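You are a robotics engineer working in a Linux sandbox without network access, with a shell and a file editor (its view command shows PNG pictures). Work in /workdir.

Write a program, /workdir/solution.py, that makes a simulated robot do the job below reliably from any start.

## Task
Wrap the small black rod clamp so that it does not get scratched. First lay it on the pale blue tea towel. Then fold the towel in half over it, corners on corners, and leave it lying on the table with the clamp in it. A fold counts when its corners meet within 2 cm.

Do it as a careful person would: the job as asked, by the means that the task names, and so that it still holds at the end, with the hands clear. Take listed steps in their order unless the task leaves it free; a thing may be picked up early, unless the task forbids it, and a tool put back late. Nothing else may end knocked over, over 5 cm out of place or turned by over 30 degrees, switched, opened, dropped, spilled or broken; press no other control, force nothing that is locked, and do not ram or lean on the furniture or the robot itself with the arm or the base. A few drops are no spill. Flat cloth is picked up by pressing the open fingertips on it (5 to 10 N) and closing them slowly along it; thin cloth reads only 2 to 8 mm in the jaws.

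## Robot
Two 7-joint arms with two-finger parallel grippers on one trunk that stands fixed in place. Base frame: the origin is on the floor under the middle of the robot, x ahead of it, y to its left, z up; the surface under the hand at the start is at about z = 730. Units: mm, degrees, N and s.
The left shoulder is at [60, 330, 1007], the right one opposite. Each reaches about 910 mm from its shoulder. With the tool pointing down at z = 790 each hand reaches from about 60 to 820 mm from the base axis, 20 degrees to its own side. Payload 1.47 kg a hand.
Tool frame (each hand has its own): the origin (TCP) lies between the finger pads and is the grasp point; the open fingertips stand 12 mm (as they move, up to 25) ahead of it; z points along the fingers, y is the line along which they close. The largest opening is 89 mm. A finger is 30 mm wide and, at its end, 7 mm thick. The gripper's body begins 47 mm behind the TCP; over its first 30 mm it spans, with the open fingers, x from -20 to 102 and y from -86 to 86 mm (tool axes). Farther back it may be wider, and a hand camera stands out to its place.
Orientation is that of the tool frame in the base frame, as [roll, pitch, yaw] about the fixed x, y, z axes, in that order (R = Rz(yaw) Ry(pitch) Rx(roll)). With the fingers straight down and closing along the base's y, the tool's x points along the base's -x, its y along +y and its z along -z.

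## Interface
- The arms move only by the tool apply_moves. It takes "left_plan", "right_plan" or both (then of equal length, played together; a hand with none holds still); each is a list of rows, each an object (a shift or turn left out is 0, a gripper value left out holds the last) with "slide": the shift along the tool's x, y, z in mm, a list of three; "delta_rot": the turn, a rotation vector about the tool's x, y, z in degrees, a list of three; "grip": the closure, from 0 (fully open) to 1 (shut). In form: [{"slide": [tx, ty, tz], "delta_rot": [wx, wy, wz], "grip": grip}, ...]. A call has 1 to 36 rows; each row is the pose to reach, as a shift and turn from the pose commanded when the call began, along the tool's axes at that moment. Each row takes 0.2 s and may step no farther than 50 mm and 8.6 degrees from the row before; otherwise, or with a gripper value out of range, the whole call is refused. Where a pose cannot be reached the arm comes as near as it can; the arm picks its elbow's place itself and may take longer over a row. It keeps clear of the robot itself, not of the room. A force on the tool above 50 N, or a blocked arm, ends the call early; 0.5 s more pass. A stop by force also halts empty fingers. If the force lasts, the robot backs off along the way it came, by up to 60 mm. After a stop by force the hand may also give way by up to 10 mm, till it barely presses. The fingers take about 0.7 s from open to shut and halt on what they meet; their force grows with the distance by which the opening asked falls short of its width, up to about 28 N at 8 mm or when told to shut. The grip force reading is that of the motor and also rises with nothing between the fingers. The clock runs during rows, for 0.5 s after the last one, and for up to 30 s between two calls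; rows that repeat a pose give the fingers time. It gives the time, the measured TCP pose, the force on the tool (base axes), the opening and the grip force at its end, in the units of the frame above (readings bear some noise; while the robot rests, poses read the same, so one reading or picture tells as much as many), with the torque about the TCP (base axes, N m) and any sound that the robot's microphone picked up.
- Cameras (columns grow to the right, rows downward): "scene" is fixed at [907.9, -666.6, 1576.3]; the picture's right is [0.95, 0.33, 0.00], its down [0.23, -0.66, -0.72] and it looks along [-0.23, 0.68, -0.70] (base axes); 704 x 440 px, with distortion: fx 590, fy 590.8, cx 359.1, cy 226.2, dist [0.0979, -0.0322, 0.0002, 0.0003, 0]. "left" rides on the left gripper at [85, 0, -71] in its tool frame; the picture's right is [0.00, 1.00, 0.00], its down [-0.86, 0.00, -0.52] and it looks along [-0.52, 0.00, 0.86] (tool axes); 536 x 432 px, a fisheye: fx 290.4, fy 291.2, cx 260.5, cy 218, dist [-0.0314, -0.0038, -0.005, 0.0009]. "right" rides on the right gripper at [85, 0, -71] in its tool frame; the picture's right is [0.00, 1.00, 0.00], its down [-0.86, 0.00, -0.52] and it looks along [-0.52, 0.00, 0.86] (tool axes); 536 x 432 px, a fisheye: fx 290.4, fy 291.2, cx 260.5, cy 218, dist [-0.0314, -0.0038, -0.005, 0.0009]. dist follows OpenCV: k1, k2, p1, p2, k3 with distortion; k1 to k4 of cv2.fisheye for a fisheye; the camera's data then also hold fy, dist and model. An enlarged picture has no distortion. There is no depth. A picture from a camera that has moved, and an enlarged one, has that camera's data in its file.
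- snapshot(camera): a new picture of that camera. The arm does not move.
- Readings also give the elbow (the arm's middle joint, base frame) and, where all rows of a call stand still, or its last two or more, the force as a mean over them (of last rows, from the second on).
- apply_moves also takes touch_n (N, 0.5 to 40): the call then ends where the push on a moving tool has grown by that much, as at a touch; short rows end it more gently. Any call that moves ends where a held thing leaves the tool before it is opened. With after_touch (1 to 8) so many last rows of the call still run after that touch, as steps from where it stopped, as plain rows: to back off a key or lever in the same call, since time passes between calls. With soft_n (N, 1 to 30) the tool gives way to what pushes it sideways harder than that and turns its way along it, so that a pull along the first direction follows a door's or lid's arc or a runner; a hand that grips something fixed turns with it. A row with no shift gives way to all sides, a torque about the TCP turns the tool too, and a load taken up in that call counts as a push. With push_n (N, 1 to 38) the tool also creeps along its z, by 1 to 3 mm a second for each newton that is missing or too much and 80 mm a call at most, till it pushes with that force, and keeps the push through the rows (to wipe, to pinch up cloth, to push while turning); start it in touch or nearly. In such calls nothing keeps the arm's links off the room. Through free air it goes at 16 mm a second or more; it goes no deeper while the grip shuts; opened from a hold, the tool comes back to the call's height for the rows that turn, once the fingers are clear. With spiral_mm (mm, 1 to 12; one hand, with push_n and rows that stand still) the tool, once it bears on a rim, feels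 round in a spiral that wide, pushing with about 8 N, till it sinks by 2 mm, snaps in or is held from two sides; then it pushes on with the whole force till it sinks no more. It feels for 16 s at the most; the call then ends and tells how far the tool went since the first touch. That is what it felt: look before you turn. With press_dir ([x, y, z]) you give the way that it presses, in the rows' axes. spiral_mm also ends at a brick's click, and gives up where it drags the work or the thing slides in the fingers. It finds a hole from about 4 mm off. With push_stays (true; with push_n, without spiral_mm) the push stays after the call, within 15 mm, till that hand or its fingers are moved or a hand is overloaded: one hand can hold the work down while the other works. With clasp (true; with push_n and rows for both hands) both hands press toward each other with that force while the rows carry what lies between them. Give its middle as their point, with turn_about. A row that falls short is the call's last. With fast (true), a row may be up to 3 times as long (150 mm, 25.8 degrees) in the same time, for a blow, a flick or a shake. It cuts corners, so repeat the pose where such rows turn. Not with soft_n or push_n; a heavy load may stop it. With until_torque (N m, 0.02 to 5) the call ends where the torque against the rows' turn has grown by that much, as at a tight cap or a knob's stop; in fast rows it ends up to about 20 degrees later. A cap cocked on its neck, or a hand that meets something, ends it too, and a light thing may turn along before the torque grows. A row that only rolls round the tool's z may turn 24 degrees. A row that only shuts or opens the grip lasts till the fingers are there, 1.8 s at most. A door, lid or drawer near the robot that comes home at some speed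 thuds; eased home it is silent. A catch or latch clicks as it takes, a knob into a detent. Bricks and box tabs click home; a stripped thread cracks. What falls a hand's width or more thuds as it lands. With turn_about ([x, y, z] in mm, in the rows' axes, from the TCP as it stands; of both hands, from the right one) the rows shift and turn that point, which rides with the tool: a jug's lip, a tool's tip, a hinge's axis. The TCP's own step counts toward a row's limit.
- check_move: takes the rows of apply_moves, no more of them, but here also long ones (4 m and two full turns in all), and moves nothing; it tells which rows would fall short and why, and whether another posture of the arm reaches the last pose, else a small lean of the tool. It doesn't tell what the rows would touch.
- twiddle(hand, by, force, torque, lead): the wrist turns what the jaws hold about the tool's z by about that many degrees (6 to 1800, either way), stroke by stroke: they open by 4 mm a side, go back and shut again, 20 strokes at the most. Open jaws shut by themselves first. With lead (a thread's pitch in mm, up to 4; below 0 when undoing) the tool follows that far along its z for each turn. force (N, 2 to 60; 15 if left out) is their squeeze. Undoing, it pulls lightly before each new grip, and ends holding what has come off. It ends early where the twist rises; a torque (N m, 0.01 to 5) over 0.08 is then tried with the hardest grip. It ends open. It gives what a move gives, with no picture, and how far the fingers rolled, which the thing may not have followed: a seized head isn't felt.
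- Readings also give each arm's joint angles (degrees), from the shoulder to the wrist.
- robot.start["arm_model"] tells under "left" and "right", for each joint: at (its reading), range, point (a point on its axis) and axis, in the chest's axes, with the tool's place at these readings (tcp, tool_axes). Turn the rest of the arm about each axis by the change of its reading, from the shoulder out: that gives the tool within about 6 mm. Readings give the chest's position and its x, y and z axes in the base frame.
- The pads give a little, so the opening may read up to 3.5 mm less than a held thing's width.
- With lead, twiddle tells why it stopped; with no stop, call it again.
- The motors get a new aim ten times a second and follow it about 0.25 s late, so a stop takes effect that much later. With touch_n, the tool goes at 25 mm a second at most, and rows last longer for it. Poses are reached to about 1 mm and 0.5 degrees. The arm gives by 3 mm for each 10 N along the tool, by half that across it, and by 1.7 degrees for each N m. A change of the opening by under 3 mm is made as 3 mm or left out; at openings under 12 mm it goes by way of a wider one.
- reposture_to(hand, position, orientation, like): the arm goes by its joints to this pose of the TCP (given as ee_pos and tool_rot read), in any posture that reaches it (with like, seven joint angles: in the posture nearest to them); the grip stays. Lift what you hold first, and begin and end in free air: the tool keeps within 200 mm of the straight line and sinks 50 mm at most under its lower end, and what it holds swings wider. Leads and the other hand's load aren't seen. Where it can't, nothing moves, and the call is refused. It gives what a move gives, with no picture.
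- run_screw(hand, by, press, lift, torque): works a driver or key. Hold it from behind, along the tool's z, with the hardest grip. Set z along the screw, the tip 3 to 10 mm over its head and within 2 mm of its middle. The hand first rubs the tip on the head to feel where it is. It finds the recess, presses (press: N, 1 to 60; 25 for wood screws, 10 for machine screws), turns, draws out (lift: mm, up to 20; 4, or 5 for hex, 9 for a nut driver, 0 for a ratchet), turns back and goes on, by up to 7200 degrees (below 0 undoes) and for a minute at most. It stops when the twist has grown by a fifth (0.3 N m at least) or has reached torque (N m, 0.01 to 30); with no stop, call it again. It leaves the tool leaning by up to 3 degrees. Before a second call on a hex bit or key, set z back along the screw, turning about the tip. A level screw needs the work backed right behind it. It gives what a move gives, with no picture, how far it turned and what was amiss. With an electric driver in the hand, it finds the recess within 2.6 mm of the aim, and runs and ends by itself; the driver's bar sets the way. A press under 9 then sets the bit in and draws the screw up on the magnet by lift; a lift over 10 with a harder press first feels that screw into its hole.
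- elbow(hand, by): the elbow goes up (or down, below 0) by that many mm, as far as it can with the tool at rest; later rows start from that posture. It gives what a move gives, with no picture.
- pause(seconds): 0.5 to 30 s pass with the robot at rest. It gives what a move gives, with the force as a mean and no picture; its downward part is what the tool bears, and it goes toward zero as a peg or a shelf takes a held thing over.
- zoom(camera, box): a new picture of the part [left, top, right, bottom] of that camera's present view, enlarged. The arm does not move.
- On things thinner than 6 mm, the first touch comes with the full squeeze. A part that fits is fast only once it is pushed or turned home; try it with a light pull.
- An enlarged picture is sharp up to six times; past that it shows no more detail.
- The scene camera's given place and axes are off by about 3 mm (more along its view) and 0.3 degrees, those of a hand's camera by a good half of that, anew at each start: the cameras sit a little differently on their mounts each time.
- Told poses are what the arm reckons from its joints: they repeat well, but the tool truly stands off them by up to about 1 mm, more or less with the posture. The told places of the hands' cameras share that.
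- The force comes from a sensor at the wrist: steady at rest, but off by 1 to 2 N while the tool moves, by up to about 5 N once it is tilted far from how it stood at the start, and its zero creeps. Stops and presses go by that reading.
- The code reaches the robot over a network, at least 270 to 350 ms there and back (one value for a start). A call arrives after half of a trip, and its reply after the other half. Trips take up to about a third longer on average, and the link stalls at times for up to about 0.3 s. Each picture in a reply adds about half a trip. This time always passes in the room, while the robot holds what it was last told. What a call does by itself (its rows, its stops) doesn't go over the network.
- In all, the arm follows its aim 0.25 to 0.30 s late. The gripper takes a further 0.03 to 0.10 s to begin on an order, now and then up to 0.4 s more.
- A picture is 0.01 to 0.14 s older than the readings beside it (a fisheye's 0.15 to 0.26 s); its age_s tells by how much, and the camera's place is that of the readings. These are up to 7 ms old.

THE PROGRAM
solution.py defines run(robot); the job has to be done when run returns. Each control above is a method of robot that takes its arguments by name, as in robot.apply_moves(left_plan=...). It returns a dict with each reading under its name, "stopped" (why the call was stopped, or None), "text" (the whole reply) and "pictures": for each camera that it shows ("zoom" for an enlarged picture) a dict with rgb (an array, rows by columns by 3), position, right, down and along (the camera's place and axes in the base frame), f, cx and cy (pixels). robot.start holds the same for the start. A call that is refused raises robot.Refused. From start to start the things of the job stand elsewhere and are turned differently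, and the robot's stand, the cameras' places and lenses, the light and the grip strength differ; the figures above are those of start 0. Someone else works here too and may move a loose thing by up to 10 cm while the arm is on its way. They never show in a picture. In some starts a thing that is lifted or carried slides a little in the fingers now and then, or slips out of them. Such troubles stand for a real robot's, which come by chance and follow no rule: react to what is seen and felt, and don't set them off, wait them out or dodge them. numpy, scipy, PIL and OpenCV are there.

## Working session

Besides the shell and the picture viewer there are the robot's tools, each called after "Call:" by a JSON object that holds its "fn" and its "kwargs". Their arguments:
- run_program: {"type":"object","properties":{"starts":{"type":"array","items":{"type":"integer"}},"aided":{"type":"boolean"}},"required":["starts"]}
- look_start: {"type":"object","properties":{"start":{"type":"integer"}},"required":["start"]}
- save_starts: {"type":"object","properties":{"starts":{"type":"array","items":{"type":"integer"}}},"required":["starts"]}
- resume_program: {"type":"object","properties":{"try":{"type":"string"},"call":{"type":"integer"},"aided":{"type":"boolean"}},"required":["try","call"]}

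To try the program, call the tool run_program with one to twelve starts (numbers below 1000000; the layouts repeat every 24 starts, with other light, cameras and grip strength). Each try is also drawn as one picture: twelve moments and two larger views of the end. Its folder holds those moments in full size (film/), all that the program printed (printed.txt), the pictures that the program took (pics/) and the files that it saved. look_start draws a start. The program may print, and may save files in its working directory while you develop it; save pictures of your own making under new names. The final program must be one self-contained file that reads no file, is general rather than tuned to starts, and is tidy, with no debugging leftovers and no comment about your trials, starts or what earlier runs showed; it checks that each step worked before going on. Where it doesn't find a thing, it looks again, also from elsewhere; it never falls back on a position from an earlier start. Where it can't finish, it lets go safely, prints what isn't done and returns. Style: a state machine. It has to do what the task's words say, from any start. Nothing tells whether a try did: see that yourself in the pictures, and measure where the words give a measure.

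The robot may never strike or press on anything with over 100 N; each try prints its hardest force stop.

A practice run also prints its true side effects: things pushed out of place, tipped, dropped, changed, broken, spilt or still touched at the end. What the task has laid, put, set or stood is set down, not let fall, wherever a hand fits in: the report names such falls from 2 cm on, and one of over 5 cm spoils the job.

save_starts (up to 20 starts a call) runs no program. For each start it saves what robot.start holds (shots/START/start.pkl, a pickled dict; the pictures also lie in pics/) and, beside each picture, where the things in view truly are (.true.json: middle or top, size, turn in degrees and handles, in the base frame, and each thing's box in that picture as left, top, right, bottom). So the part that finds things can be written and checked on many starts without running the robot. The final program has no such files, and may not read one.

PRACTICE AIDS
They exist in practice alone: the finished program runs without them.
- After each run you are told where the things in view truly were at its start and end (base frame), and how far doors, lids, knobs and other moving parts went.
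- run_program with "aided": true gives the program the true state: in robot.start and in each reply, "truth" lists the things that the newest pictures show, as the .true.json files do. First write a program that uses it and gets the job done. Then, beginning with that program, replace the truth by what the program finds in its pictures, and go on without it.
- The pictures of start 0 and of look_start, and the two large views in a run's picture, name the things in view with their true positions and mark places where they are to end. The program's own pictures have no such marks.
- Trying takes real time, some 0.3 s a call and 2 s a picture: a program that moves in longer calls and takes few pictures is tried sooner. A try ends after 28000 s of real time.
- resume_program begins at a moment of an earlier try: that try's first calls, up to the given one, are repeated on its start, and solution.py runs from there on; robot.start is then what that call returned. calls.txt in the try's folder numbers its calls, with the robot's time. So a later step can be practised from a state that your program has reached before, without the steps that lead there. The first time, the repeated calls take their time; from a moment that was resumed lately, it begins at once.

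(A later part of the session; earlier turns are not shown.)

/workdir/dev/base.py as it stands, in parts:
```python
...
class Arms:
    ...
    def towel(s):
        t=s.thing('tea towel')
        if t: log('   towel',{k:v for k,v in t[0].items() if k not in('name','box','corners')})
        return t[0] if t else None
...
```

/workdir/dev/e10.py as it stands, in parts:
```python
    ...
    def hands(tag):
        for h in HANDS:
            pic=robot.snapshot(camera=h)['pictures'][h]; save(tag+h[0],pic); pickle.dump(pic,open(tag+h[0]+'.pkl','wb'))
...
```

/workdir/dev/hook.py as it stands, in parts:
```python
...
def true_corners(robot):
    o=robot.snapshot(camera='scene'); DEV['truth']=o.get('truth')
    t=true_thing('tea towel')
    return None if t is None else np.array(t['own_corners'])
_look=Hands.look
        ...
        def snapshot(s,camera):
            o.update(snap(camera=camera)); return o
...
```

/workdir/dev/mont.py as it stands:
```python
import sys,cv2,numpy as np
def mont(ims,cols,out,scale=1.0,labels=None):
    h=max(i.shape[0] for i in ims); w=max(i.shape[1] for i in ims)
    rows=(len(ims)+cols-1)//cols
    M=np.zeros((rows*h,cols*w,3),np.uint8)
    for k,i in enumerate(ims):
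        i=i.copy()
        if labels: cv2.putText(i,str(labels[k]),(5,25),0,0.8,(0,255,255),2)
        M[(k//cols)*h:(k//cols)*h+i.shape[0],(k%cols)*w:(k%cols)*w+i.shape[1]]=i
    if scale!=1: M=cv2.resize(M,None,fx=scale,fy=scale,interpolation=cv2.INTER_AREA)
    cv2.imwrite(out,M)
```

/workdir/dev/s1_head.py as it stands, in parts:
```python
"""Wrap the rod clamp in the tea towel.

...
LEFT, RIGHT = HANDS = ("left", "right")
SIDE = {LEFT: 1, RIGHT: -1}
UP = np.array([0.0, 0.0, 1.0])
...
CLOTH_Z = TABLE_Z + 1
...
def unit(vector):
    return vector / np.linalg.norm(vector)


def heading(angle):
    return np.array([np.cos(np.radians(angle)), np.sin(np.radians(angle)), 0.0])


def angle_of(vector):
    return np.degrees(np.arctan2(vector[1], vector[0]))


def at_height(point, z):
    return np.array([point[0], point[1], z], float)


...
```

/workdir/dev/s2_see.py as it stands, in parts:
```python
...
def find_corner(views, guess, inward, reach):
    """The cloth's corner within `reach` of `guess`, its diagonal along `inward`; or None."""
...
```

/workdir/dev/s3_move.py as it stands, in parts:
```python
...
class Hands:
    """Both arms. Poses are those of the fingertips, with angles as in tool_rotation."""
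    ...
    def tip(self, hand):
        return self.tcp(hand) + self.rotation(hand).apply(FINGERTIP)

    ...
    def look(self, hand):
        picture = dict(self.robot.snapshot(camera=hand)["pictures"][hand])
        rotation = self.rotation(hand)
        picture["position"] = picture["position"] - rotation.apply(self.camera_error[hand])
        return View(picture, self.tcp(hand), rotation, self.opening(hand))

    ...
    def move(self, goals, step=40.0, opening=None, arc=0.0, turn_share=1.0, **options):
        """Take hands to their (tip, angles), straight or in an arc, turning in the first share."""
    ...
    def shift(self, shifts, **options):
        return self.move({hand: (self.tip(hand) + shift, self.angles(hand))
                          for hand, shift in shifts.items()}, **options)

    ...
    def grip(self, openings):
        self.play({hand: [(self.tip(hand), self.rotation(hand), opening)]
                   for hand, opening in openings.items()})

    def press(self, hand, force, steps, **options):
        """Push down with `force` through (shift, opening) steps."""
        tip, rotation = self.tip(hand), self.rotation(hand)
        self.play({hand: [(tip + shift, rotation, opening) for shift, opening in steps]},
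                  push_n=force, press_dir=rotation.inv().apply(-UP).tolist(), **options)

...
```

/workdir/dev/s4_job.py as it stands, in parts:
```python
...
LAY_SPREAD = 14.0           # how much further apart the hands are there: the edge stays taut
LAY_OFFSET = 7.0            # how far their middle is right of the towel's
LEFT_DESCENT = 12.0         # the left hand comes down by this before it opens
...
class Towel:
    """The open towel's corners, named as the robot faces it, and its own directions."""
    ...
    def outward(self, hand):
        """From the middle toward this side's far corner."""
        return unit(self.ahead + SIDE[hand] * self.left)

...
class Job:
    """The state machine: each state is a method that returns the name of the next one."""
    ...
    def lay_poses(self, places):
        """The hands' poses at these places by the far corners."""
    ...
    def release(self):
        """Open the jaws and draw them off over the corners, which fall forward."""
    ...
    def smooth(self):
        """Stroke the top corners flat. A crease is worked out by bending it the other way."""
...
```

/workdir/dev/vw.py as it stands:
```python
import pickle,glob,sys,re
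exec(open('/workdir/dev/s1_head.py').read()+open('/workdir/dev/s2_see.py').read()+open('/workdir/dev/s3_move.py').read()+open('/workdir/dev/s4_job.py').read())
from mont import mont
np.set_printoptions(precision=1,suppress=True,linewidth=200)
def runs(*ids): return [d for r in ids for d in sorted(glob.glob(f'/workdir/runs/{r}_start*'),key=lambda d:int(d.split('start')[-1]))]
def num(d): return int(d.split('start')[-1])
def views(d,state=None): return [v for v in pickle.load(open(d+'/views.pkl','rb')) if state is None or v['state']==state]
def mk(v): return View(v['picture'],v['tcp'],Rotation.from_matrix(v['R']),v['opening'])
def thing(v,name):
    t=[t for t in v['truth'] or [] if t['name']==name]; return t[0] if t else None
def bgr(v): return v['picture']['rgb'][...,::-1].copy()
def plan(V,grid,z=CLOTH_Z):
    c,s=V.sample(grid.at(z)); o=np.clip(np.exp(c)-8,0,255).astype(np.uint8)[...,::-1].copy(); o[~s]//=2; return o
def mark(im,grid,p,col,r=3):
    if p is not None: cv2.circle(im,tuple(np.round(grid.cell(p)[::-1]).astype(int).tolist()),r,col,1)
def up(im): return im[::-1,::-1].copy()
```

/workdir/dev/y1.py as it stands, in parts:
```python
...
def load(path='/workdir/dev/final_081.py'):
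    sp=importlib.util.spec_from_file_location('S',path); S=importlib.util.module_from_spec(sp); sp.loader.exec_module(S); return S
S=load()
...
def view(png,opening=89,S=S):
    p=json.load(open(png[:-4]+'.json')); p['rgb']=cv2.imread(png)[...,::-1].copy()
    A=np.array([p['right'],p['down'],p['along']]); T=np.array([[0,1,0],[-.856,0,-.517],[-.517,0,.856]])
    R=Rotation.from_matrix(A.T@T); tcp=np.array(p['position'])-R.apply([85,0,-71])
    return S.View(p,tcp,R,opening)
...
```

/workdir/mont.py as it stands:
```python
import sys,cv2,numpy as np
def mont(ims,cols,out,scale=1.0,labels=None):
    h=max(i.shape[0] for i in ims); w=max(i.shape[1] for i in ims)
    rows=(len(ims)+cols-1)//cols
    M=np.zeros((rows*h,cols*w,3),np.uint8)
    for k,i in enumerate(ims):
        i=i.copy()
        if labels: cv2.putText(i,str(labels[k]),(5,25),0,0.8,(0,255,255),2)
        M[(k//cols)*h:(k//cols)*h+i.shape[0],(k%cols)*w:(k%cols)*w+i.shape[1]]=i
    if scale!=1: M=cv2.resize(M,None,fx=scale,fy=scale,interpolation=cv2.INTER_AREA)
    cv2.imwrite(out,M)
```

View /workdir/v/a.png

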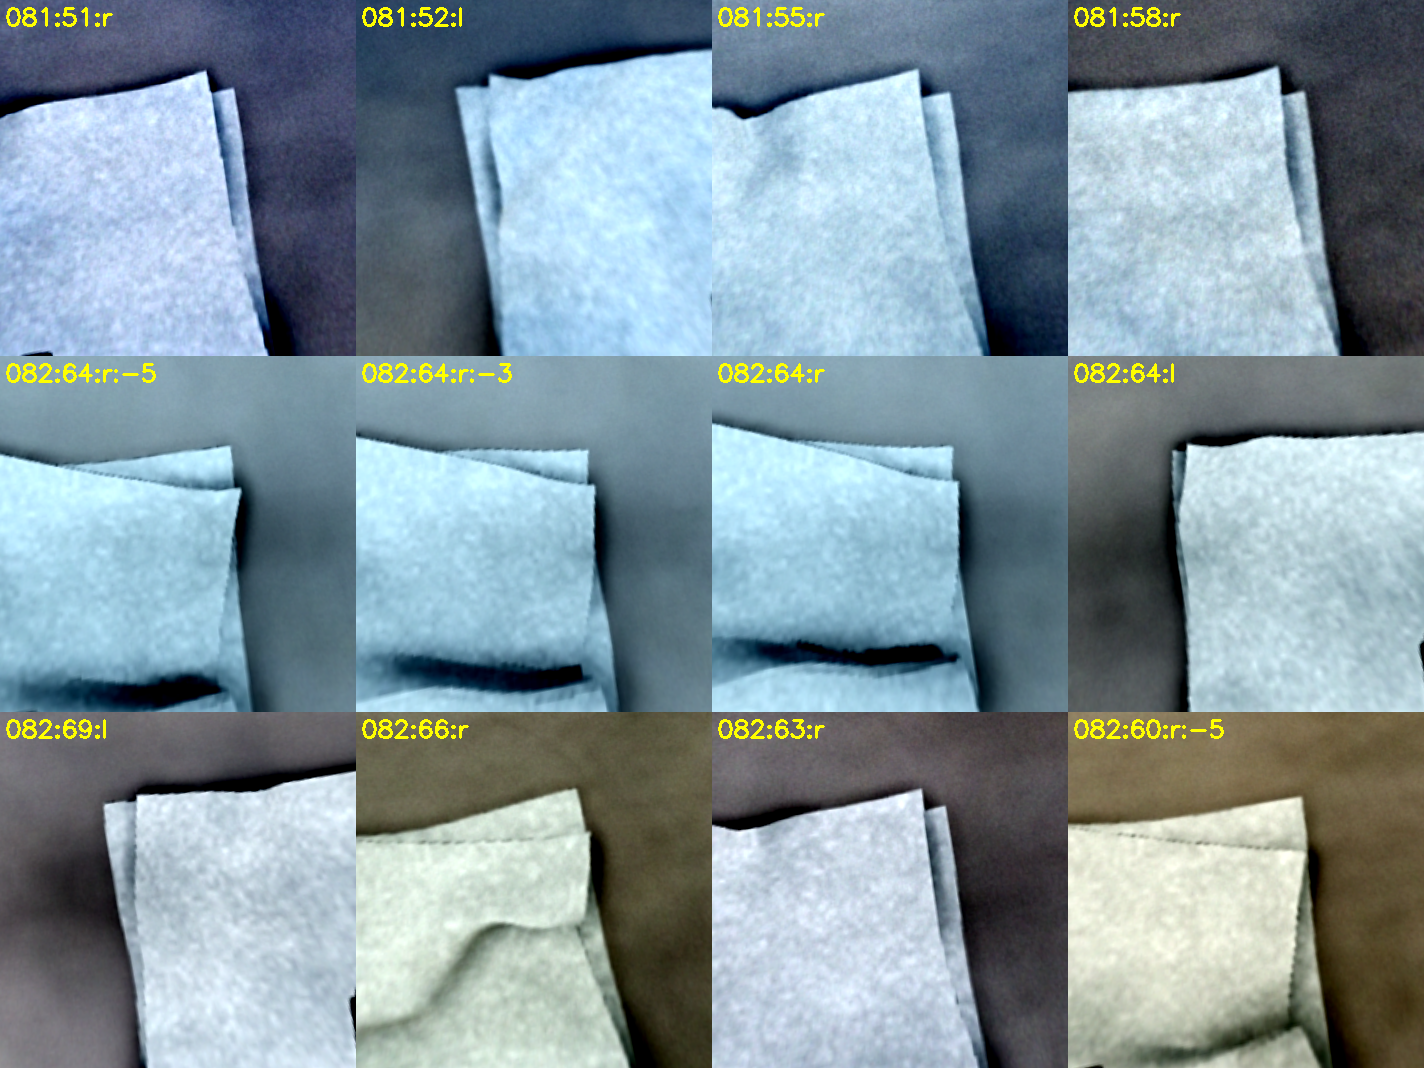

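```bash
cd /workdir && cat > dev/y2.py <<'EOF'
from y1 import *
ims=[];lb=[]
for d in sorted(sum([glob.glob(f'/workdir/runs/{r}_start*') for r in sys.argv[1].split(',')],[])):
    for f in sorted(glob.glob(d+'/pics/*_right.png')):
        p=json.load(open(f[:-4]+'.json'))
        if p['along'][2]>-0.62 and 800<p['position'][2]<900 and p['along'][0]<0:
            ims.append(cv2.imread(f)[70:320,20:420]); lb.append(d.split('start')[1]); break
mont(ims,5,'/workdir/v/a.png',0.8,lb)
EOF
cd dev && python3 y2.py 081,082
```

```text
(no output)
```

View /workdir/v/a.png

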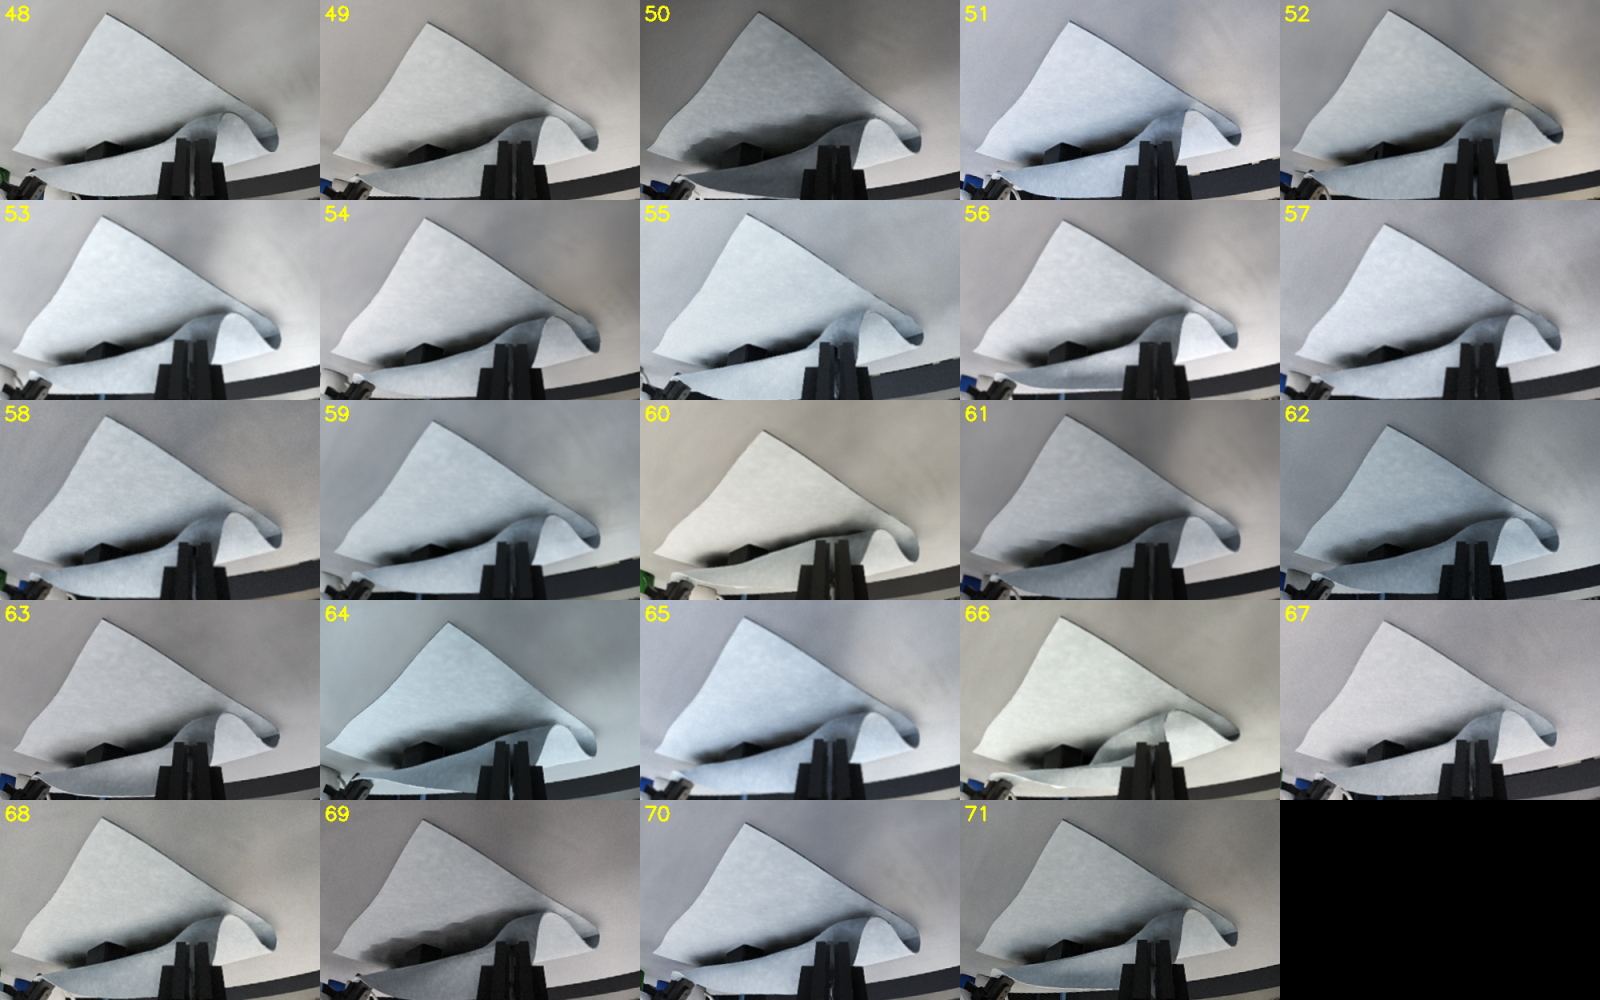

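```bash
cd /workdir/dev && cat > zh.py <<'EOF'

import pickle
def ints(a): return str(np.round(a).astype(int).tolist()).replace(' ','')
class Z:
    def __init__(s,robot,k=RIGHT):
        s.robot=robot; s.H=Hands(robot); s.k=k; s.ims=[]; s.K0=s.K=K=s.true()
        s.v=unit(at_height(K[0]-K[3],0)); s.u=np.cross(s.v,UP); s.B=np.stack([s.u,s.v,UP]); s.yaw=angle_of(s.u)
    def true(s):
        o=s.robot.snapshot(camera='scene'); s.scene=o['pictures']['scene']
        return np.array([t for t in o['truth'] if t['name']=='tea towel'][0]['own_corners'])
    def f(s,*M): return '|'.join(ints(s.B@m)[1:-1] for m in M)
    def top(s): return at_height(s.K[2 if s.k==RIGHT else 1],CLOTH_Z)
    def bot(s): return at_height(s.K[3 if s.k==RIGHT else 0],CLOTH_Z)
    def P(s,u,v,z): return s.top()+u*s.u+v*s.v+z*UP
    def go(s,u,v,z,yaw=0,pitch=0,roll=0,**kw): return s.H.move({s.k:(s.P(u,v,z),(s.yaw+yaw,pitch,roll))},**kw)
    def say(s,label,pic=True):
        s.K=K=s.true(); print(label,'gap',s.f(K[1]-K[0],K[2]-K[3]),'bot',s.f(K[0]-s.K0[0],K[3]-s.K0[3]))
        if pic:
            p=s.scene; c=np.array([p['right'],p['down'],p['along']])@(s.bot()-50*s.u-SIDE[s.k]*30*s.v-np.array(p['position'])); x,y=c[:2]/c[2]*p['f']+[p['cx'],p['cy']]
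            z=s.robot.zoom(camera='scene',box=[int(x-64),int(y-40),int(x+64),int(y+40)])['pictures']['zoom']['rgb']
            s.ims.append((label,z)); pickle.dump(s.ims,open('ims.pkl','wb'))
    def see(s,label):
        s.H.shift({s.k:UP*50},step=15); s.go(-30,0,90,opening=89); s.say(label,False)
        s.ims.append((label,s.H.look(s.k).picture['rgb'][80:330,60:460])); pickle.dump(s.ims,open('ims.pkl','wb'))
EOF
cat > zb.sh <<'EOF'
#!/bin/bash
cd /workdir/dev && cat s1_head.py s2_see.py s3_move.py s4_job.py zh.py "$@" > ../solution.py && python3 -m py_compile ../solution.py
EOF
chmod +x zb.sh; cat ims.py
cat > z1.py <<'EOF'
def run(robot):
    z=Z(robot); H=z.H; z.say('start')
    H.shift({LEFT:UP*100+[0,100,0]})
    H.grip({RIGHT:0})
    z.go(-18,22,40,yaw=90); z.go(-18,22,6,yaw=90,step=10)
    H.press(RIGHT,2,[(0,None)]*4); print('touch z',H.tip(RIGHT)[2],H.reading['right_force'])
    H.press(RIGHT,2,[(z.u*d,None) for d in np.linspace(2,16,8)]); print('z',H.tip(RIGHT)[2],H.reading['right_force'])
    z.say('dragged',False)
    z.see('drag2N')
EOF
./zb.sh z1.py; tail -6 ../runs/082_start66/calls.txt
```

```text
from vw import *
ims=[];lab=[]
for d in runs(*sys.argv[1].split(',')):
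    for l,z in pickle.load(open(d+'/ims.pkl','rb')):
        g=z.astype(float); lo,hi=np.percentile(g,[3,99.5]); g=np.clip((g-lo)/(hi-lo)*255,0,255).astype(np.uint8)
        ims.append(cv2.resize(g[...,::-1],(416,260),interpolation=cv2.INTER_AREA)); lab.append(f"{num(d)} {l}")
mont(ims,4,'../v/a.png',1,lab)
90 170.8 s snapshot
91 171.4 s snapshot
92 172.7 s apply_moves
93 174.1 s apply_moves
94 175.2 s apply_moves
95 176.8 s apply_moves
```

Call:
{"fn": "resume_program", "kwargs": {"try": "082_start66", "call": 91, "aided": true}}

```text
start 66: the program ran to its end; ended at 193 s after 14 calls; force stops 0; side effects: none; picture: runs/083_start66/film.png
truly, at the start (base frame, mm): rod clamp middle [361.0, 236.0, 742.0], turned -93.0 degrees; tea towel middle [549.0, -51.0, 731.0], its own corners [[678.0, 129.0, 731.0], [380.0, 79.0, 731.0], [425.0, -222.0, 731.0], [723.0, -171.0, 731.0]], 100% lying open; tea table top top [665.0, 300.0, 730.0], turned -90.0 degrees; mug middle [470.0, 431.0, 777.0], turned -140.0 degrees; mug middle [650.0, 501.0, 777.0], turned -100.0 degrees; flask cup middle [850.0, 400.0, 962.0], turned -90.0 degrees; vacuum flask middle [850.0, 400.0, 856.0], turned -90.0 degrees; mug middle [500.0, 601.0, 777.0], turned 180.0 degrees
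truly, at the end (base frame, mm): rod clamp middle [559.0, -37.0, 743.0], turned -79.0 degrees; tea towel middle [580.0, -43.0, 736.0], its own corners [[620.0, 113.0, 731.0], [622.0, 108.0, 733.0], [658.0, -178.0, 732.0], [680.0, -167.0, 731.0]], 50% lying open; tea table top top [665.0, 300.0, 730.0], turned -90.0 degrees; mug middle [470.0, 431.0, 777.0], turned -140.0 degrees; flask cup middle [850.0, 400.0, 962.0], turned -90.0 degrees; vacuum flask middle [850.0, 400.0, 856.0], turned -90.0 degrees; mug middle [650.0, 501.0, 777.0], turned -100.0 degrees; mug middle [500.0, 601.0, 777.0], turned 180.0 degrees
truly, parts that move: kettle lid turns from 0 (shut) to 82 (open) degrees: -0 at the start, -0 to -0 on the way, -0 at the end; kettle switch turns from 0 (shut) to 14 (open) degrees: 0 at the start, 0 to 0 on the way, 0 at the end
start gap 1,-5,2|-20,-3,1 bot 0,0,0|0,0,0
touch z 735.0000365540811 [0.2, 0.0, 1.0]
z 734.6000365540812 [-0.1, 0.0, 1.5]
dragged gap 1,-5,2|-25,-9,2 bot -3,2,0|16,6,0
drag2N gap 1,-5,2|-23,-8,1 bot -3,2,0|15,6,0
```

```bash
cd /workdir/dev && cat > z1.py <<'EOF'
def run(robot):
    z=Z(robot); H=z.H; z.say('start')
    H.shift({LEFT:UP*100+[0,100,0]})
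    H.grip({RIGHT:0})
    for hgt in (9,6):
        z.go(-85,18,40,yaw=90); z.go(-85,18,hgt,yaw=90,step=10); z.say('down',False)
        z.go(-40,18,hgt,yaw=90,step=5); z.say('mid')
        z.go(0,18,hgt,yaw=90,step=5); z.say('end',False)
        z.see(f'stroke{hgt}'); H.grip({RIGHT:0})
EOF
./zb.sh z1.py
```

```text
(no output)
```

Call:
{"fn": "resume_program", "kwargs": {"try": "082_start66", "call": 91, "aided": true}}

```text
start 66: the program ran to its end; ended at 218 s after 31 calls; force stops 0; side effects: none; picture: runs/084_start66/film.png
truly, at the start (base frame, mm): rod clamp middle [361.0, 236.0, 742.0], turned -93.0 degrees; tea towel middle [549.0, -51.0, 731.0], its own corners [[678.0, 129.0, 731.0], [380.0, 79.0, 731.0], [425.0, -222.0, 731.0], [723.0, -171.0, 731.0]], 100% lying open; tea table top top [665.0, 300.0, 730.0], turned -90.0 degrees; mug middle [470.0, 431.0, 777.0], turned -140.0 degrees; mug middle [650.0, 501.0, 777.0], turned -100.0 degrees; flask cup middle [850.0, 400.0, 962.0], turned -90.0 degrees; vacuum flask middle [850.0, 400.0, 856.0], turned -90.0 degrees; mug middle [500.0, 601.0, 777.0], turned 180.0 degrees
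truly, at the end (base frame, mm): rod clamp middle [557.0, -37.0, 743.0], turned -81.0 degrees; tea towel middle [583.0, -42.0, 735.0], its own corners [[621.0, 112.0, 731.0], [623.0, 107.0, 733.0], [682.0, -162.0, 733.0], [672.0, -171.0, 731.0]], 49% lying open; tea table top top [665.0, 300.0, 730.0], turned -90.0 degrees; mug middle [470.0, 431.0, 777.0], turned -140.0 degrees; flask cup middle [850.0, 400.0, 962.0], turned -90.0 degrees; vacuum flask middle [850.0, 400.0, 856.0], turned -90.0 degrees; mug middle [650.0, 501.0, 777.0], turned -100.0 degrees; mug middle [500.0, 601.0, 777.0], turned 180.0 degrees
start gap 1,-5,2|-20,-3,1 bot 0,0,0|0,0,0
down gap 1,-5,2|-20,-3,1 bot 0,0,0|0,0,0
mid gap 1,-5,2|-20,-3,1 bot 0,0,0|0,0,0
end gap 1,-6,2|-9,-3,1 bot -1,1,0|5,1,0
stroke9 gap 1,-6,2|-8,-2,1 bot -1,1,0|5,1,0
down gap 1,-6,2|-8,-2,1 bot -1,1,0|5,1,0
mid gap 1,-6,2|-8,-2,1 bot -1,1,0|5,1,0
end gap 1,-5,2|21,16,0 bot -2,1,0|8,4,0
stroke6 gap 1,-5,2|11,7,2 bot -2,1,0|7,3,0
```

```bash
cd /workdir/dev && python3 ims.py 084
```

```text
(no output)
```

View /workdir/v/a.png

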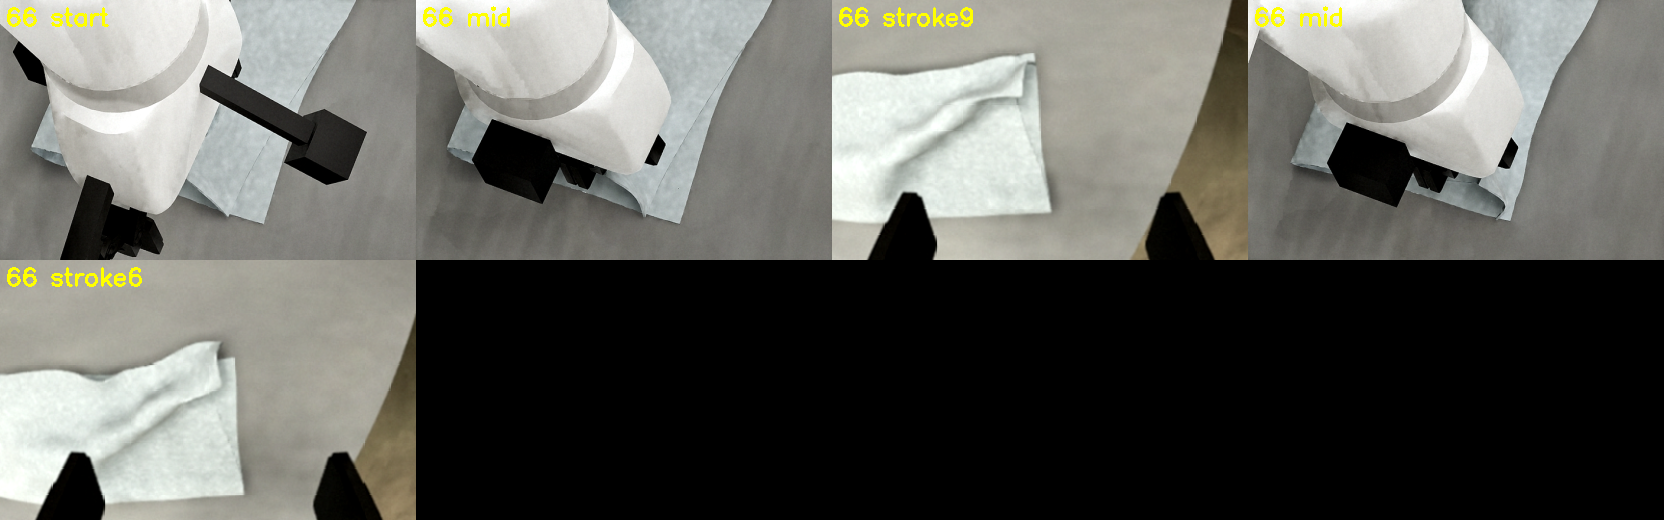

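```bash
cd /workdir/dev && cat > z1.py <<'EOF'
def run(robot):
    z=Z(robot); H=z.H
    H.shift({LEFT:UP*100+[0,100,0]})
    z.go(-40,-40,100,yaw=-90,pitch=-25); z.say('start',False); z.ims.append(('side',H.look(RIGHT).picture['rgb'][80:330,60:460]))
    H.grip({RIGHT:0})
    for back,hgt in ((85,9),(150,12),(150,9)):
        z.go(-back,18,50,yaw=0); z.go(-back,18,hgt,yaw=0,step=10); z.say('down',False)
        z.go(-back+40,18,hgt,yaw=0,step=5); z.say('mid',False)
        z.go(0,18,hgt,yaw=0,step=5)
        z.see(f'stroke{back},{hgt}'); H.grip({RIGHT:0})
EOF
./zb.sh z1.py; grep -n snapshot ../runs/082_start64/calls.txt | tail -14 | tr '\n' ' '
```

```text
77:77 146.9 s snapshot 78:78 147.5 s snapshot 99:99 184.1 s snapshot 100:100 184.6 s snapshot 102:102 188.0 s snapshot 103:103 188.5 s snapshot 113:113 208.1 s snapshot 114:114 208.6 s snapshot 116:116 211.8 s snapshot 117:117 212.4 s snapshot 127:127 231.4 s snapshot 128:128 232.0 s snapshot 130:130 235.2 s snapshot 131:131 235.7 s snapshot 
```

Call:
{"fn": "resume_program", "kwargs": {"try": "082_start60", "call": 99, "aided": true}}

```text
start 60: the program ran to its end; ended at 254 s after 39 calls; force stops 0; side effects: none; picture: runs/085_start60/film.png
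truly, at the start (base frame, mm): rod clamp middle [564.0, 238.0, 742.0], turned -7.0 degrees; tea towel middle [599.0, -51.0, 731.0], its own corners [[728.0, 129.0, 731.0], [430.0, 79.0, 731.0], [475.0, -222.0, 731.0], [773.0, -171.0, 731.0]], 100% lying open; tea table top top [715.0, 300.0, 730.0], turned -90.0 degrees; mug middle [612.0, 400.0, 777.0], turned -100.0 degrees; mug middle [431.0, 330.0, 777.0], turned -140.0 degrees; flask cup middle [900.0, 400.0, 962.0], turned -90.0 degrees; vacuum flask middle [900.0, 400.0, 856.0], turned -90.0 degrees; mug middle [461.0, 500.0, 777.0], turned 180.0 degrees
truly, at the end (base frame, mm): rod clamp middle [671.0, -85.0, 743.0], turned -18.0 degrees; tea towel middle [691.0, -76.0, 736.0], its own corners [[545.0, 5.0, 731.0], [560.0, -3.0, 741.0], [852.0, -36.0, 733.0], [833.0, -53.0, 731.0]], 48% lying open; tea table top top [715.0, 300.0, 730.0], turned -90.0 degrees; mug middle [612.0, 400.0, 777.0], turned -100.0 degrees; mug middle [431.0, 330.0, 777.0], turned -140.0 degrees; flask cup middle [900.0, 400.0, 962.0], turned -90.0 degrees; vacuum flask middle [900.0, 400.0, 856.0], turned -90.0 degrees; mug middle [461.0, 500.0, 777.0], turned 180.0 degrees
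truly, parts that move: kettle switch turns from 0 (shut) to 14 (open) degrees: 0 at the start, 0 to 0 on the way, 0 at the end; kettle lid turns from 0 (shut) to 82 (open) degrees: -0 at the start, -0 to -0 on the way, -0 at the end; water cooler cold paddle turns from 0 (shut) to 22 (open) degrees: -0 at the start, -0 to -0 on the way, -0 at the end
start gap 2,-5,7|-21,0,6 bot 0,0,0|0,0,0
down gap 1,-5,8|-21,1,5 bot 2,-1,0|-5,-3,0
mid gap 1,-5,8|-21,1,2 bot 2,-1,0|-2,-2,0
stroke85,9 gap 1,-5,8|-8,3,2 bot 2,-1,0|-1,-1,0
down gap 1,-5,8|-8,3,2 bot 2,-1,0|-1,-1,0
mid gap 1,-5,8|-10,3,2 bot 2,-1,0|1,0,0
stroke150,12 gap 3,-4,10|-9,-6,2 bot -86,10,0|89,70,0
down gap 1,-8,11|-8,-5,3 bot -86,10,0|86,66,0
mid gap 0,-10,11|6,-2,5 bot -96,4,0|88,67,0
stroke150,9 gap 14,-9,10|20,15,2 bot -96,-84,0|186,129,0
```

```bash
cd /workdir/dev && python3 ims.py 085
```

```text
(no output)
```

View /workdir/v/a.png

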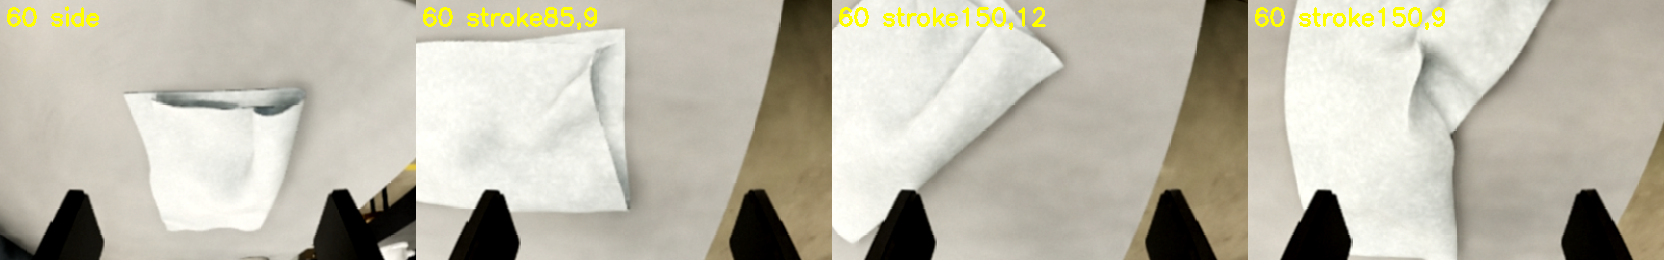

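```bash
cd /workdir/dev && cat > z1.py <<'EOF'
def run(robot):
    z=Z(robot); H=z.H
    H.shift({LEFT:UP*100+[0,100,0]})
    z.go(-40,-40,100,yaw=-90,pitch=-25); z.say('start',False); z.ims.append(('side',H.look(RIGHT).picture['rgb'][80:330,60:460]))
    H.grip({RIGHT:0})
    for back,hgt in ((85,9),(85,9),(85,7)):
        z.go(-back,18,50,yaw=0); z.go(-back,18,hgt,yaw=0,step=10); z.say('down',False)
        z.go(0,18,hgt,yaw=0,step=5)
        z.see(f'stroke{back},{hgt}'); H.grip({RIGHT:0})
EOF
./zb.sh z1.py; cat vw.py; python3 - <<'EOF'
import glob,pickle,collections
for d in sorted(glob.glob('/workdir/runs/0[5-8]*/views.pkl')):
    V=pickle.load(open(d,'rb')); c=collections.Counter((v['state'],v['truth'] is not None) for v in V if v['state'] in('measure','inspect','adjust'))
    print(d.split('/')[3][:12].replace('_start',':'),dict((k[0][:3]+str(int(k[1])),n) for k,n in c.items()),end='; ')
EOF
```

```text
import pickle,glob,sys,re
exec(open('/workdir/dev/s1_head.py').read()+open('/workdir/dev/s2_see.py').read()+open('/workdir/dev/s3_move.py').read()+open('/workdir/dev/s4_job.py').read())
from mont import mont
np.set_printoptions(precision=1,suppress=True,linewidth=200)
def runs(*ids): return [d for r in ids for d in sorted(glob.glob(f'/workdir/runs/{r}_start*'),key=lambda d:int(d.split('start')[-1]))]
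def num(d): return int(d.split('start')[-1])
def views(d,state=None): return [v for v in pickle.load(open(d+'/views.pkl','rb')) if state is None or v['state']==state]
def mk(v): return View(v['picture'],v['tcp'],Rotation.from_matrix(v['R']),v['opening'])
def thing(v,name):
    t=[t for t in v['truth'] or [] if t['name']==name]; return t[0] if t else None
def bgr(v): return v['picture']['rgb'][...,::-1].copy()
def plan(V,grid,z=CLOTH_Z):
    c,s=V.sample(grid.at(z)); o=np.clip(np.exp(c)-8,0,255).astype(np.uint8)[...,::-1].copy(); o[~s]//=2; return o
def mark(im,grid,p,col,r=3):
    if p is not None: cv2.circle(im,tuple(np.round(grid.cell(p)[::-1]).astype(int).tolist()),r,col,1)
def up(im): return im[::-1,::-1].copy()
051:10 {'ins1': 6}; 051:11 {'ins1': 6}; 051:13 {'ins1': 6}; 051:15 {'ins1': 6}; 051:18 {'ins1': 6}; 051:20 {'ins1': 6}; 051:21 {'ins1': 6}; 051:22 {'ins1': 6}; 051:23 {'ins1': 6}; 051:3 {'ins1': 6}; 051:6 {'ins1': 6}; 051:7 {'ins1': 6}; 053:7 {'ins1': 2, 'mea1': 2}; 054:10 {'ins1': 2, 'mea1': 2}; 054:13 {'ins1': 2, 'mea1': 2}; 054:14 {'ins1': 2, 'mea1': 2}; 054:15 {'ins1': 2, 'mea1': 2}; 054:20 {'ins1': 2, 'mea1': 2}; 054:23 {'ins1': 2, 'mea1': 2}; 054:25 {'ins1': 2, 'mea1': 2}; 054:27 {'ins1': 2, 'mea1': 2}; 054:29 {'ins1': 2, 'mea1': 2}; 054:32 {'ins1': 2, 'mea1': 2}; 054:35 {'ins1': 6, 'mea1': 6}; 054:36 {'ins1': 2, 'mea1': 2}; 071:10 {'ins1': 2, 'mea1': 2}; 071:14 {'ins1': 4, 'mea1': 4}; 071:17 {'ins1': 2, 'mea1': 2}; 071:2 {'ins1': 4, 'mea1': 4}; 071:24 {'ins1': 2, 'mea1': 2}; 071:31 {'ins1': 2, 'mea1': 2}; 071:33 {'ins1': 2, 'mea1': 2}; 071:34 {'ins1': 2, 'mea1': 2}; 071:35 {'ins1': 2, 'mea1': 2}; 071:37 {'ins1': 2, 'mea1': 2}; 071:39 {'ins1': 2, 'mea1': 2}; 071:6 {'ins1': 2, 'mea1': 2}; 074:11 {}; 074:3 {}; 074:8 {}; 075:3 {'ins1': 2, 'mea1': 2}; 075:6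 {'ins1': 2, 'mea1': 2}; 075:8 {}; 
```

Call:
{"fn": "resume_program", "kwargs": {"try": "082_start64", "call": 103, "aided": true}}

```text
start 64: the program ran to its end; ended at 242 s after 33 calls; force stops 0; side effects: none; picture: runs/086_start64/film.png
truly, at the start (base frame, mm): rod clamp middle [700.0, 175.0, 742.0], turned -17.0 degrees; tea towel middle [599.0, -51.0, 731.0], its own corners [[728.0, 129.0, 731.0], [430.0, 79.0, 731.0], [475.0, -222.0, 731.0], [773.0, -171.0, 731.0]], 100% lying open; tea table top top [715.0, 300.0, 730.0], turned -90.0 degrees; mug middle [598.0, 330.0, 777.0], turned -140.0 degrees; mug middle [778.0, 400.0, 777.0], turned -100.0 degrees; flask cup middle [900.0, 400.0, 962.0], turned -90.0 degrees; mug middle [628.0, 500.0, 777.0], turned 180.0 degrees; vacuum flask middle [900.0, 400.0, 856.0], turned -90.0 degrees
truly, at the end (base frame, mm): rod clamp middle [571.0, -48.0, 743.0], turned -87.0 degrees; tea towel middle [588.0, -52.0, 736.0], its own corners [[652.0, 97.0, 731.0], [659.0, 94.0, 737.0], [642.0, -201.0, 738.0], [658.0, -198.0, 731.0]], 50% lying open; tea table top top [715.0, 300.0, 730.0], turned -90.0 degrees; mug middle [598.0, 330.0, 777.0], turned -140.0 degrees; mug middle [778.0, 400.0, 777.0], turned -100.0 degrees; flask cup middle [900.0, 400.0, 962.0], turned -90.0 degrees; mug middle [628.0, 500.0, 777.0], turned 180.0 degrees; vacuum flask middle [900.0, 400.0, 856.0], turned -90.0 degrees
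truly, parts that move: kettle switch turns from 0 (shut) to 14 (open) degrees: 0 at the start, 0 to 0 on the way, 0 at the end; kettle lid turns from 0 (shut) to 82 (open) degrees: -0 at the start, -0 to -0 on the way, -0 at the end
start gap 7,-3,6|-16,-4,7 bot 0,0,0|0,0,0
down gap 7,-3,6|-17,-4,7 bot 0,0,0|0,0,0
stroke85,9 gap 7,-3,6|-17,-4,7 bot 0,0,0|0,0,0
down gap 7,-3,6|-16,-5,7 bot 0,0,0|-1,0,0
stroke85,9 gap 7,-3,6|-16,-5,7 bot 0,0,0|-1,0,0
down gap 7,-3,6|-17,-4,7 bot 0,0,0|-2,-2,0
stroke85,7 gap 7,-3,6|-16,-3,7 bot 0,0,0|-2,-2,0
```

```bash
cd /workdir/dev && python3 ims.py 086
```

```text
(no output)
```

View /workdir/v/a.png

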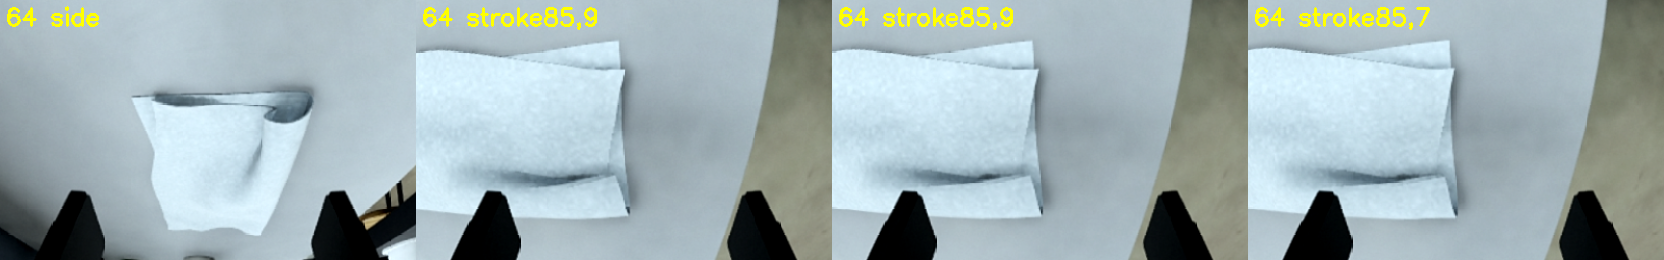

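```bash
cd /workdir/dev && cat > y3.py <<'EOF'
from y1 import *
import re
np.set_printoptions(precision=0,suppress=True,linewidth=200)
u=S.heading(9.6); v=S.heading(99.6)
def stage(d):
    out={}
    for h in ('left','right'):
        fs=sorted(glob.glob(d+f'/pics/*_{h}.png')); L=[]
        for f in fs:
            p=json.load(open(f[:-4]+'.json')); L.append((f,p))
        k=[i for i,(f,p) in enumerate(L) if abs(p['position'][2]-915)<6 and abs(p['along'][2]+.856)<.02 and p['position'][0]>650 and p['along'][0]<-.45]
        out[h]=(L[k[0]-2][0],[L[i][0] for i in k])
    return out
if __name__=='__main__':
  for d in sorted(sum([glob.glob(f'/workdir/runs/{r}_start*') for r in sys.argv[1].split(',')],[])):
    st=stage(d); s=d.split('start')[1]+' '
    V={h:view(st[h][0],3) for h in st}; tip={h:V[h].tcp+V[h].tool_axes@S.FINGERTIP for h in V}
    mid=(tip['left']+58*u+tip['right']+75*u)/2+7*v
    for h in V:
        guess=S.at_height(mid+S.SIDE[h]*150*v,731); o=S.unit(u+S.SIDE[h]*v)
        c=S.find_corner([V[h]],guess,-o,40)
        s+=f" {h[0]} look {(c-guess)@u:4.0f} {(c-guess)@v:4.0f}"
        W=view(st[h][1][0]); e=S.find_corner([W],c,-o,13)
        s+=f" end {(e-c)@u:4.0f} {(e-c)@v:4.0f} |" if e is not None else ' end   -    - |'
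    print(s,'span',round((tip['left']-tip['right'])@v),'mid',mid[:2],len(st['left'][1]))
EOF
python3 y3.py 071,081,082
```

```text
10  l look   16  -12 end   -6   -6 | r look  -13  -12 end   -0   -2 | span 253 mid [655. -92.] 1
14  l look   16  -10 end   -4   -8 | r look  -14  -10 end   -1   -3 | span 253 mid [655. -34.] 2
17  l look   12   -2 end   -6   -7 | r look   -8   -1 end   -1   -2 | span 253 mid [653. -36.] 1
2  l look   17  -12 end   -3   -2 | r look  -16  -11 end    0   -3 | span 253 mid [645. -27.] 2
24  l look   14   -3 end  -10   -9 | r look  -12   -8 end    3    4 | span 256 mid [654. -34.] 1
31  l look   21   -8 end  -10   -9 | r look  -15  -10 end    6    9 | span 255 mid [647.   3.] 1
33  l look   12   -6 end   -7   -7 | r look   -9   -8 end   -1    7 | span 253 mid [652.  16.] 1
34  l look   21  -10 end   -8   -6 | r look  -12  -11 end    8   10 | span 254 mid [654. -95.] 1
35  l look    9   -1 end   -8  -10 | r look  -11   -5 end   -1    9 | span 254 mid [656. -43.] 1
37  l look   17  -14 end   -7  -10 | r look  -12  -18 end    2   12 | span 252 mid [657. -31.] 1
39  l look   11   -4 end   -8   -8 | r look  -12   -6 end   -1    0 | span 253 mid [656. -84.] 1
6  l look   13   -3 end   -8   -9 | r look  -11   -5 end   -1   -1 | span 254 mid [645.  22.] 1
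48  l look    6   -6 end   -6   -6 | r look  -13   -9 end    3   -1 | span 257 mid [658. -29.] 1
49  l look   10   -3 end   -3   -5 | r look  -13   -7 end    2    3 | span 257 mid [656. -84.] 1
50  l look   22  -16 end   -5   -7 | r look  -14  -12 end   -1   -3 | span 253 mid [642. -28.] 1
51  l look   11   -3 end   -7   -4 | r look  -13   -7 end    8   10 | span 256 mid [653.   7.] 1
52  l look    5   -3 end   -1    0 | r look  -13  -10 end    3   -4 | span 256 mid [647. -73.] 2
53  l look    9    0 end   -8  -10 | r look   -9   -8 end    6   11 | span 255 mid [652.  16.] 3
54  l look   13   -8 end   -2   -9 | r look  -11   -6 end   -4   -2 | span 255 mid [644.  21.] 1
55  l look   12   -6 end   -9   -9 | r look  -11   -9 end    1   -2 | span 257 mid [651.   8.] 1
56  l look   14   -0 end   -5  -11 | r look  -10   -5 end    4    7 | span 256 mid [652.  14.] 1
57  l look    7   -1 end   -6   -7 | r look  -13   -4 end    3   -1 | span 257 mid [651.  14.] 1
58  l look   10   -7 end   -8   -3 | r look  -11   -7 end   10    7 | span 254 mid [655. -90.] 1
59  l look   14   -7 end   -8   -7 | r look  -17   -8 end    4   -3 | span 254 mid [654. -42.] 1
60  l look   10   -6 end   -6  -10 | r look  -21   -9 end   -1    2 | span 257 mid [655. -38.] 3
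61  l look   15   -9 end   -9   -7 | r look  -12   -8 end   -1   -1 | span 257 mid [654. -32.] 1
62  l look   11   -4 end   -9   -7 | r look  -14   -4 end    2   -3 | span 256 mid [656. -33.] 1
63  l look   11   -4 end   -9   -9 | r look  -10   -6 end    9    9 | span 258 mid [655. -81.] 1
64  l look   27  -14 end   -5  -10 | r look  -22  -11 end   -1    0 | span 255 mid [655. -32.] 3
65  l look   10   -4 end   -8   -8 | r look  -10   -6 end    0    2 | span 253 mid [657. -33.] 1
66  l look   10   -3 end   -8   -6 | r look   -9   -5 end    8    6 | span 254 mid [643. -26.] 1
67  l look   12   -3 end   -6   -8 | r look  -10   -6 end    4    3 | span 256 mid [656. -43.] 1
68  l look   15   -3 end   -6  -11 | r look  -10   -5 end    4    7 | span 255 mid [642. -80.] 1
69  l look   11   -4 end   -6   -5 | r look  -10   -4 end   -1    0 | span 256 mid [645. -27.] 1
70  l look   13   -3 end   -7   -6 | r look  -12   -4 end   -1    2 | span 254 mid [652.  14.] 1
71  l look    6    2 end   -4  -11 | r look  -11   -4 end   -0    5 | span 257 mid [656. -36.] 1
```

```bash
cd /workdir/dev && cat >> zh.py <<'EOF'
def rebuilt(robot,shift=(0,0)):
    job=Job(robot); H=job.hands
    C=np.array([[773,-171,731],[728,129,731],[430,79,731],[475,-222,731.]])+[*shift,0]
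    job.towel=t=Towel(C); across=H.tip(LEFT)-H.tip(RIGHT)
    a=unit(300*t.left+16*t.ahead); ah=np.cross(a,UP)
    job.span=across@a-LAY_SPREAD
    mid=at_height((H.tip(LEFT)+58*ah+H.tip(RIGHT)+75*ah)/2+LAY_OFFSET*a,CLOTH_Z)
    job.far_corners={h:mid+SIDE[h]*152*a for h in HANDS}
    return job
def look_far(job):
    for hand,guess in job.far_corners.items():
        c=find_corner([job.hands.look(hand)],guess,-job.towel.outward(hand),40); print(hand,ints([(c-guess)@job.towel.ahead,(c-guess)@job.towel.left]),end=' '); job.far_corners[hand]=c
def finish(job,z):
    job.release(); z.say('released',False); job.smooth(); 
    z.H.reading=job.hands.reading; z.H.shift({LEFT:UP*60}); z.see('smoothed')
EOF
cat > z1.py <<'EOF'
def run(robot):
    z=Z(robot); job=rebuilt(robot); H=job.hands; look_far(job)
    H.move(job.lay_poses({LEFT:(28,22),RIGHT:(52-10,40)}),step=8); H.shift({LEFT:-LEFT_DESCENT*UP},step=4)
    z.say('laid',False); z.ims.append(('laid',H.look(RIGHT).picture['rgb'][70:320,20:420]))
    finish(job,z)
EOF
./zb.sh z1.py; for k in 60 64 66 63; do grep snapshot ../runs/082_start$k/calls.txt | awk '{printf "%s ",$1}'; echo; done
```

```text
4 5 7 8 10 12 13 15 17 19 27 29 32 35 37 50 51 53 54 56 57 59 60 73 74 95 96 98 99 109 110 112 113 123 124 126 127 
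4 5 7 8 10 12 13 15 17 19 27 29 36 39 41 54 55 57 58 60 61 63 64 77 78 99 100 102 103 113 114 116 117 127 128 130 131 
4 5 7 8 10 12 13 15 17 19 27 29 42 43 45 46 48 49 51 52 65 66 87 88 90 91 
4 5 7 8 10 12 13 15 17 19 27 29 32 35 37 50 51 53 54 56 57 59 60 73 74 95 96 98 99 
```

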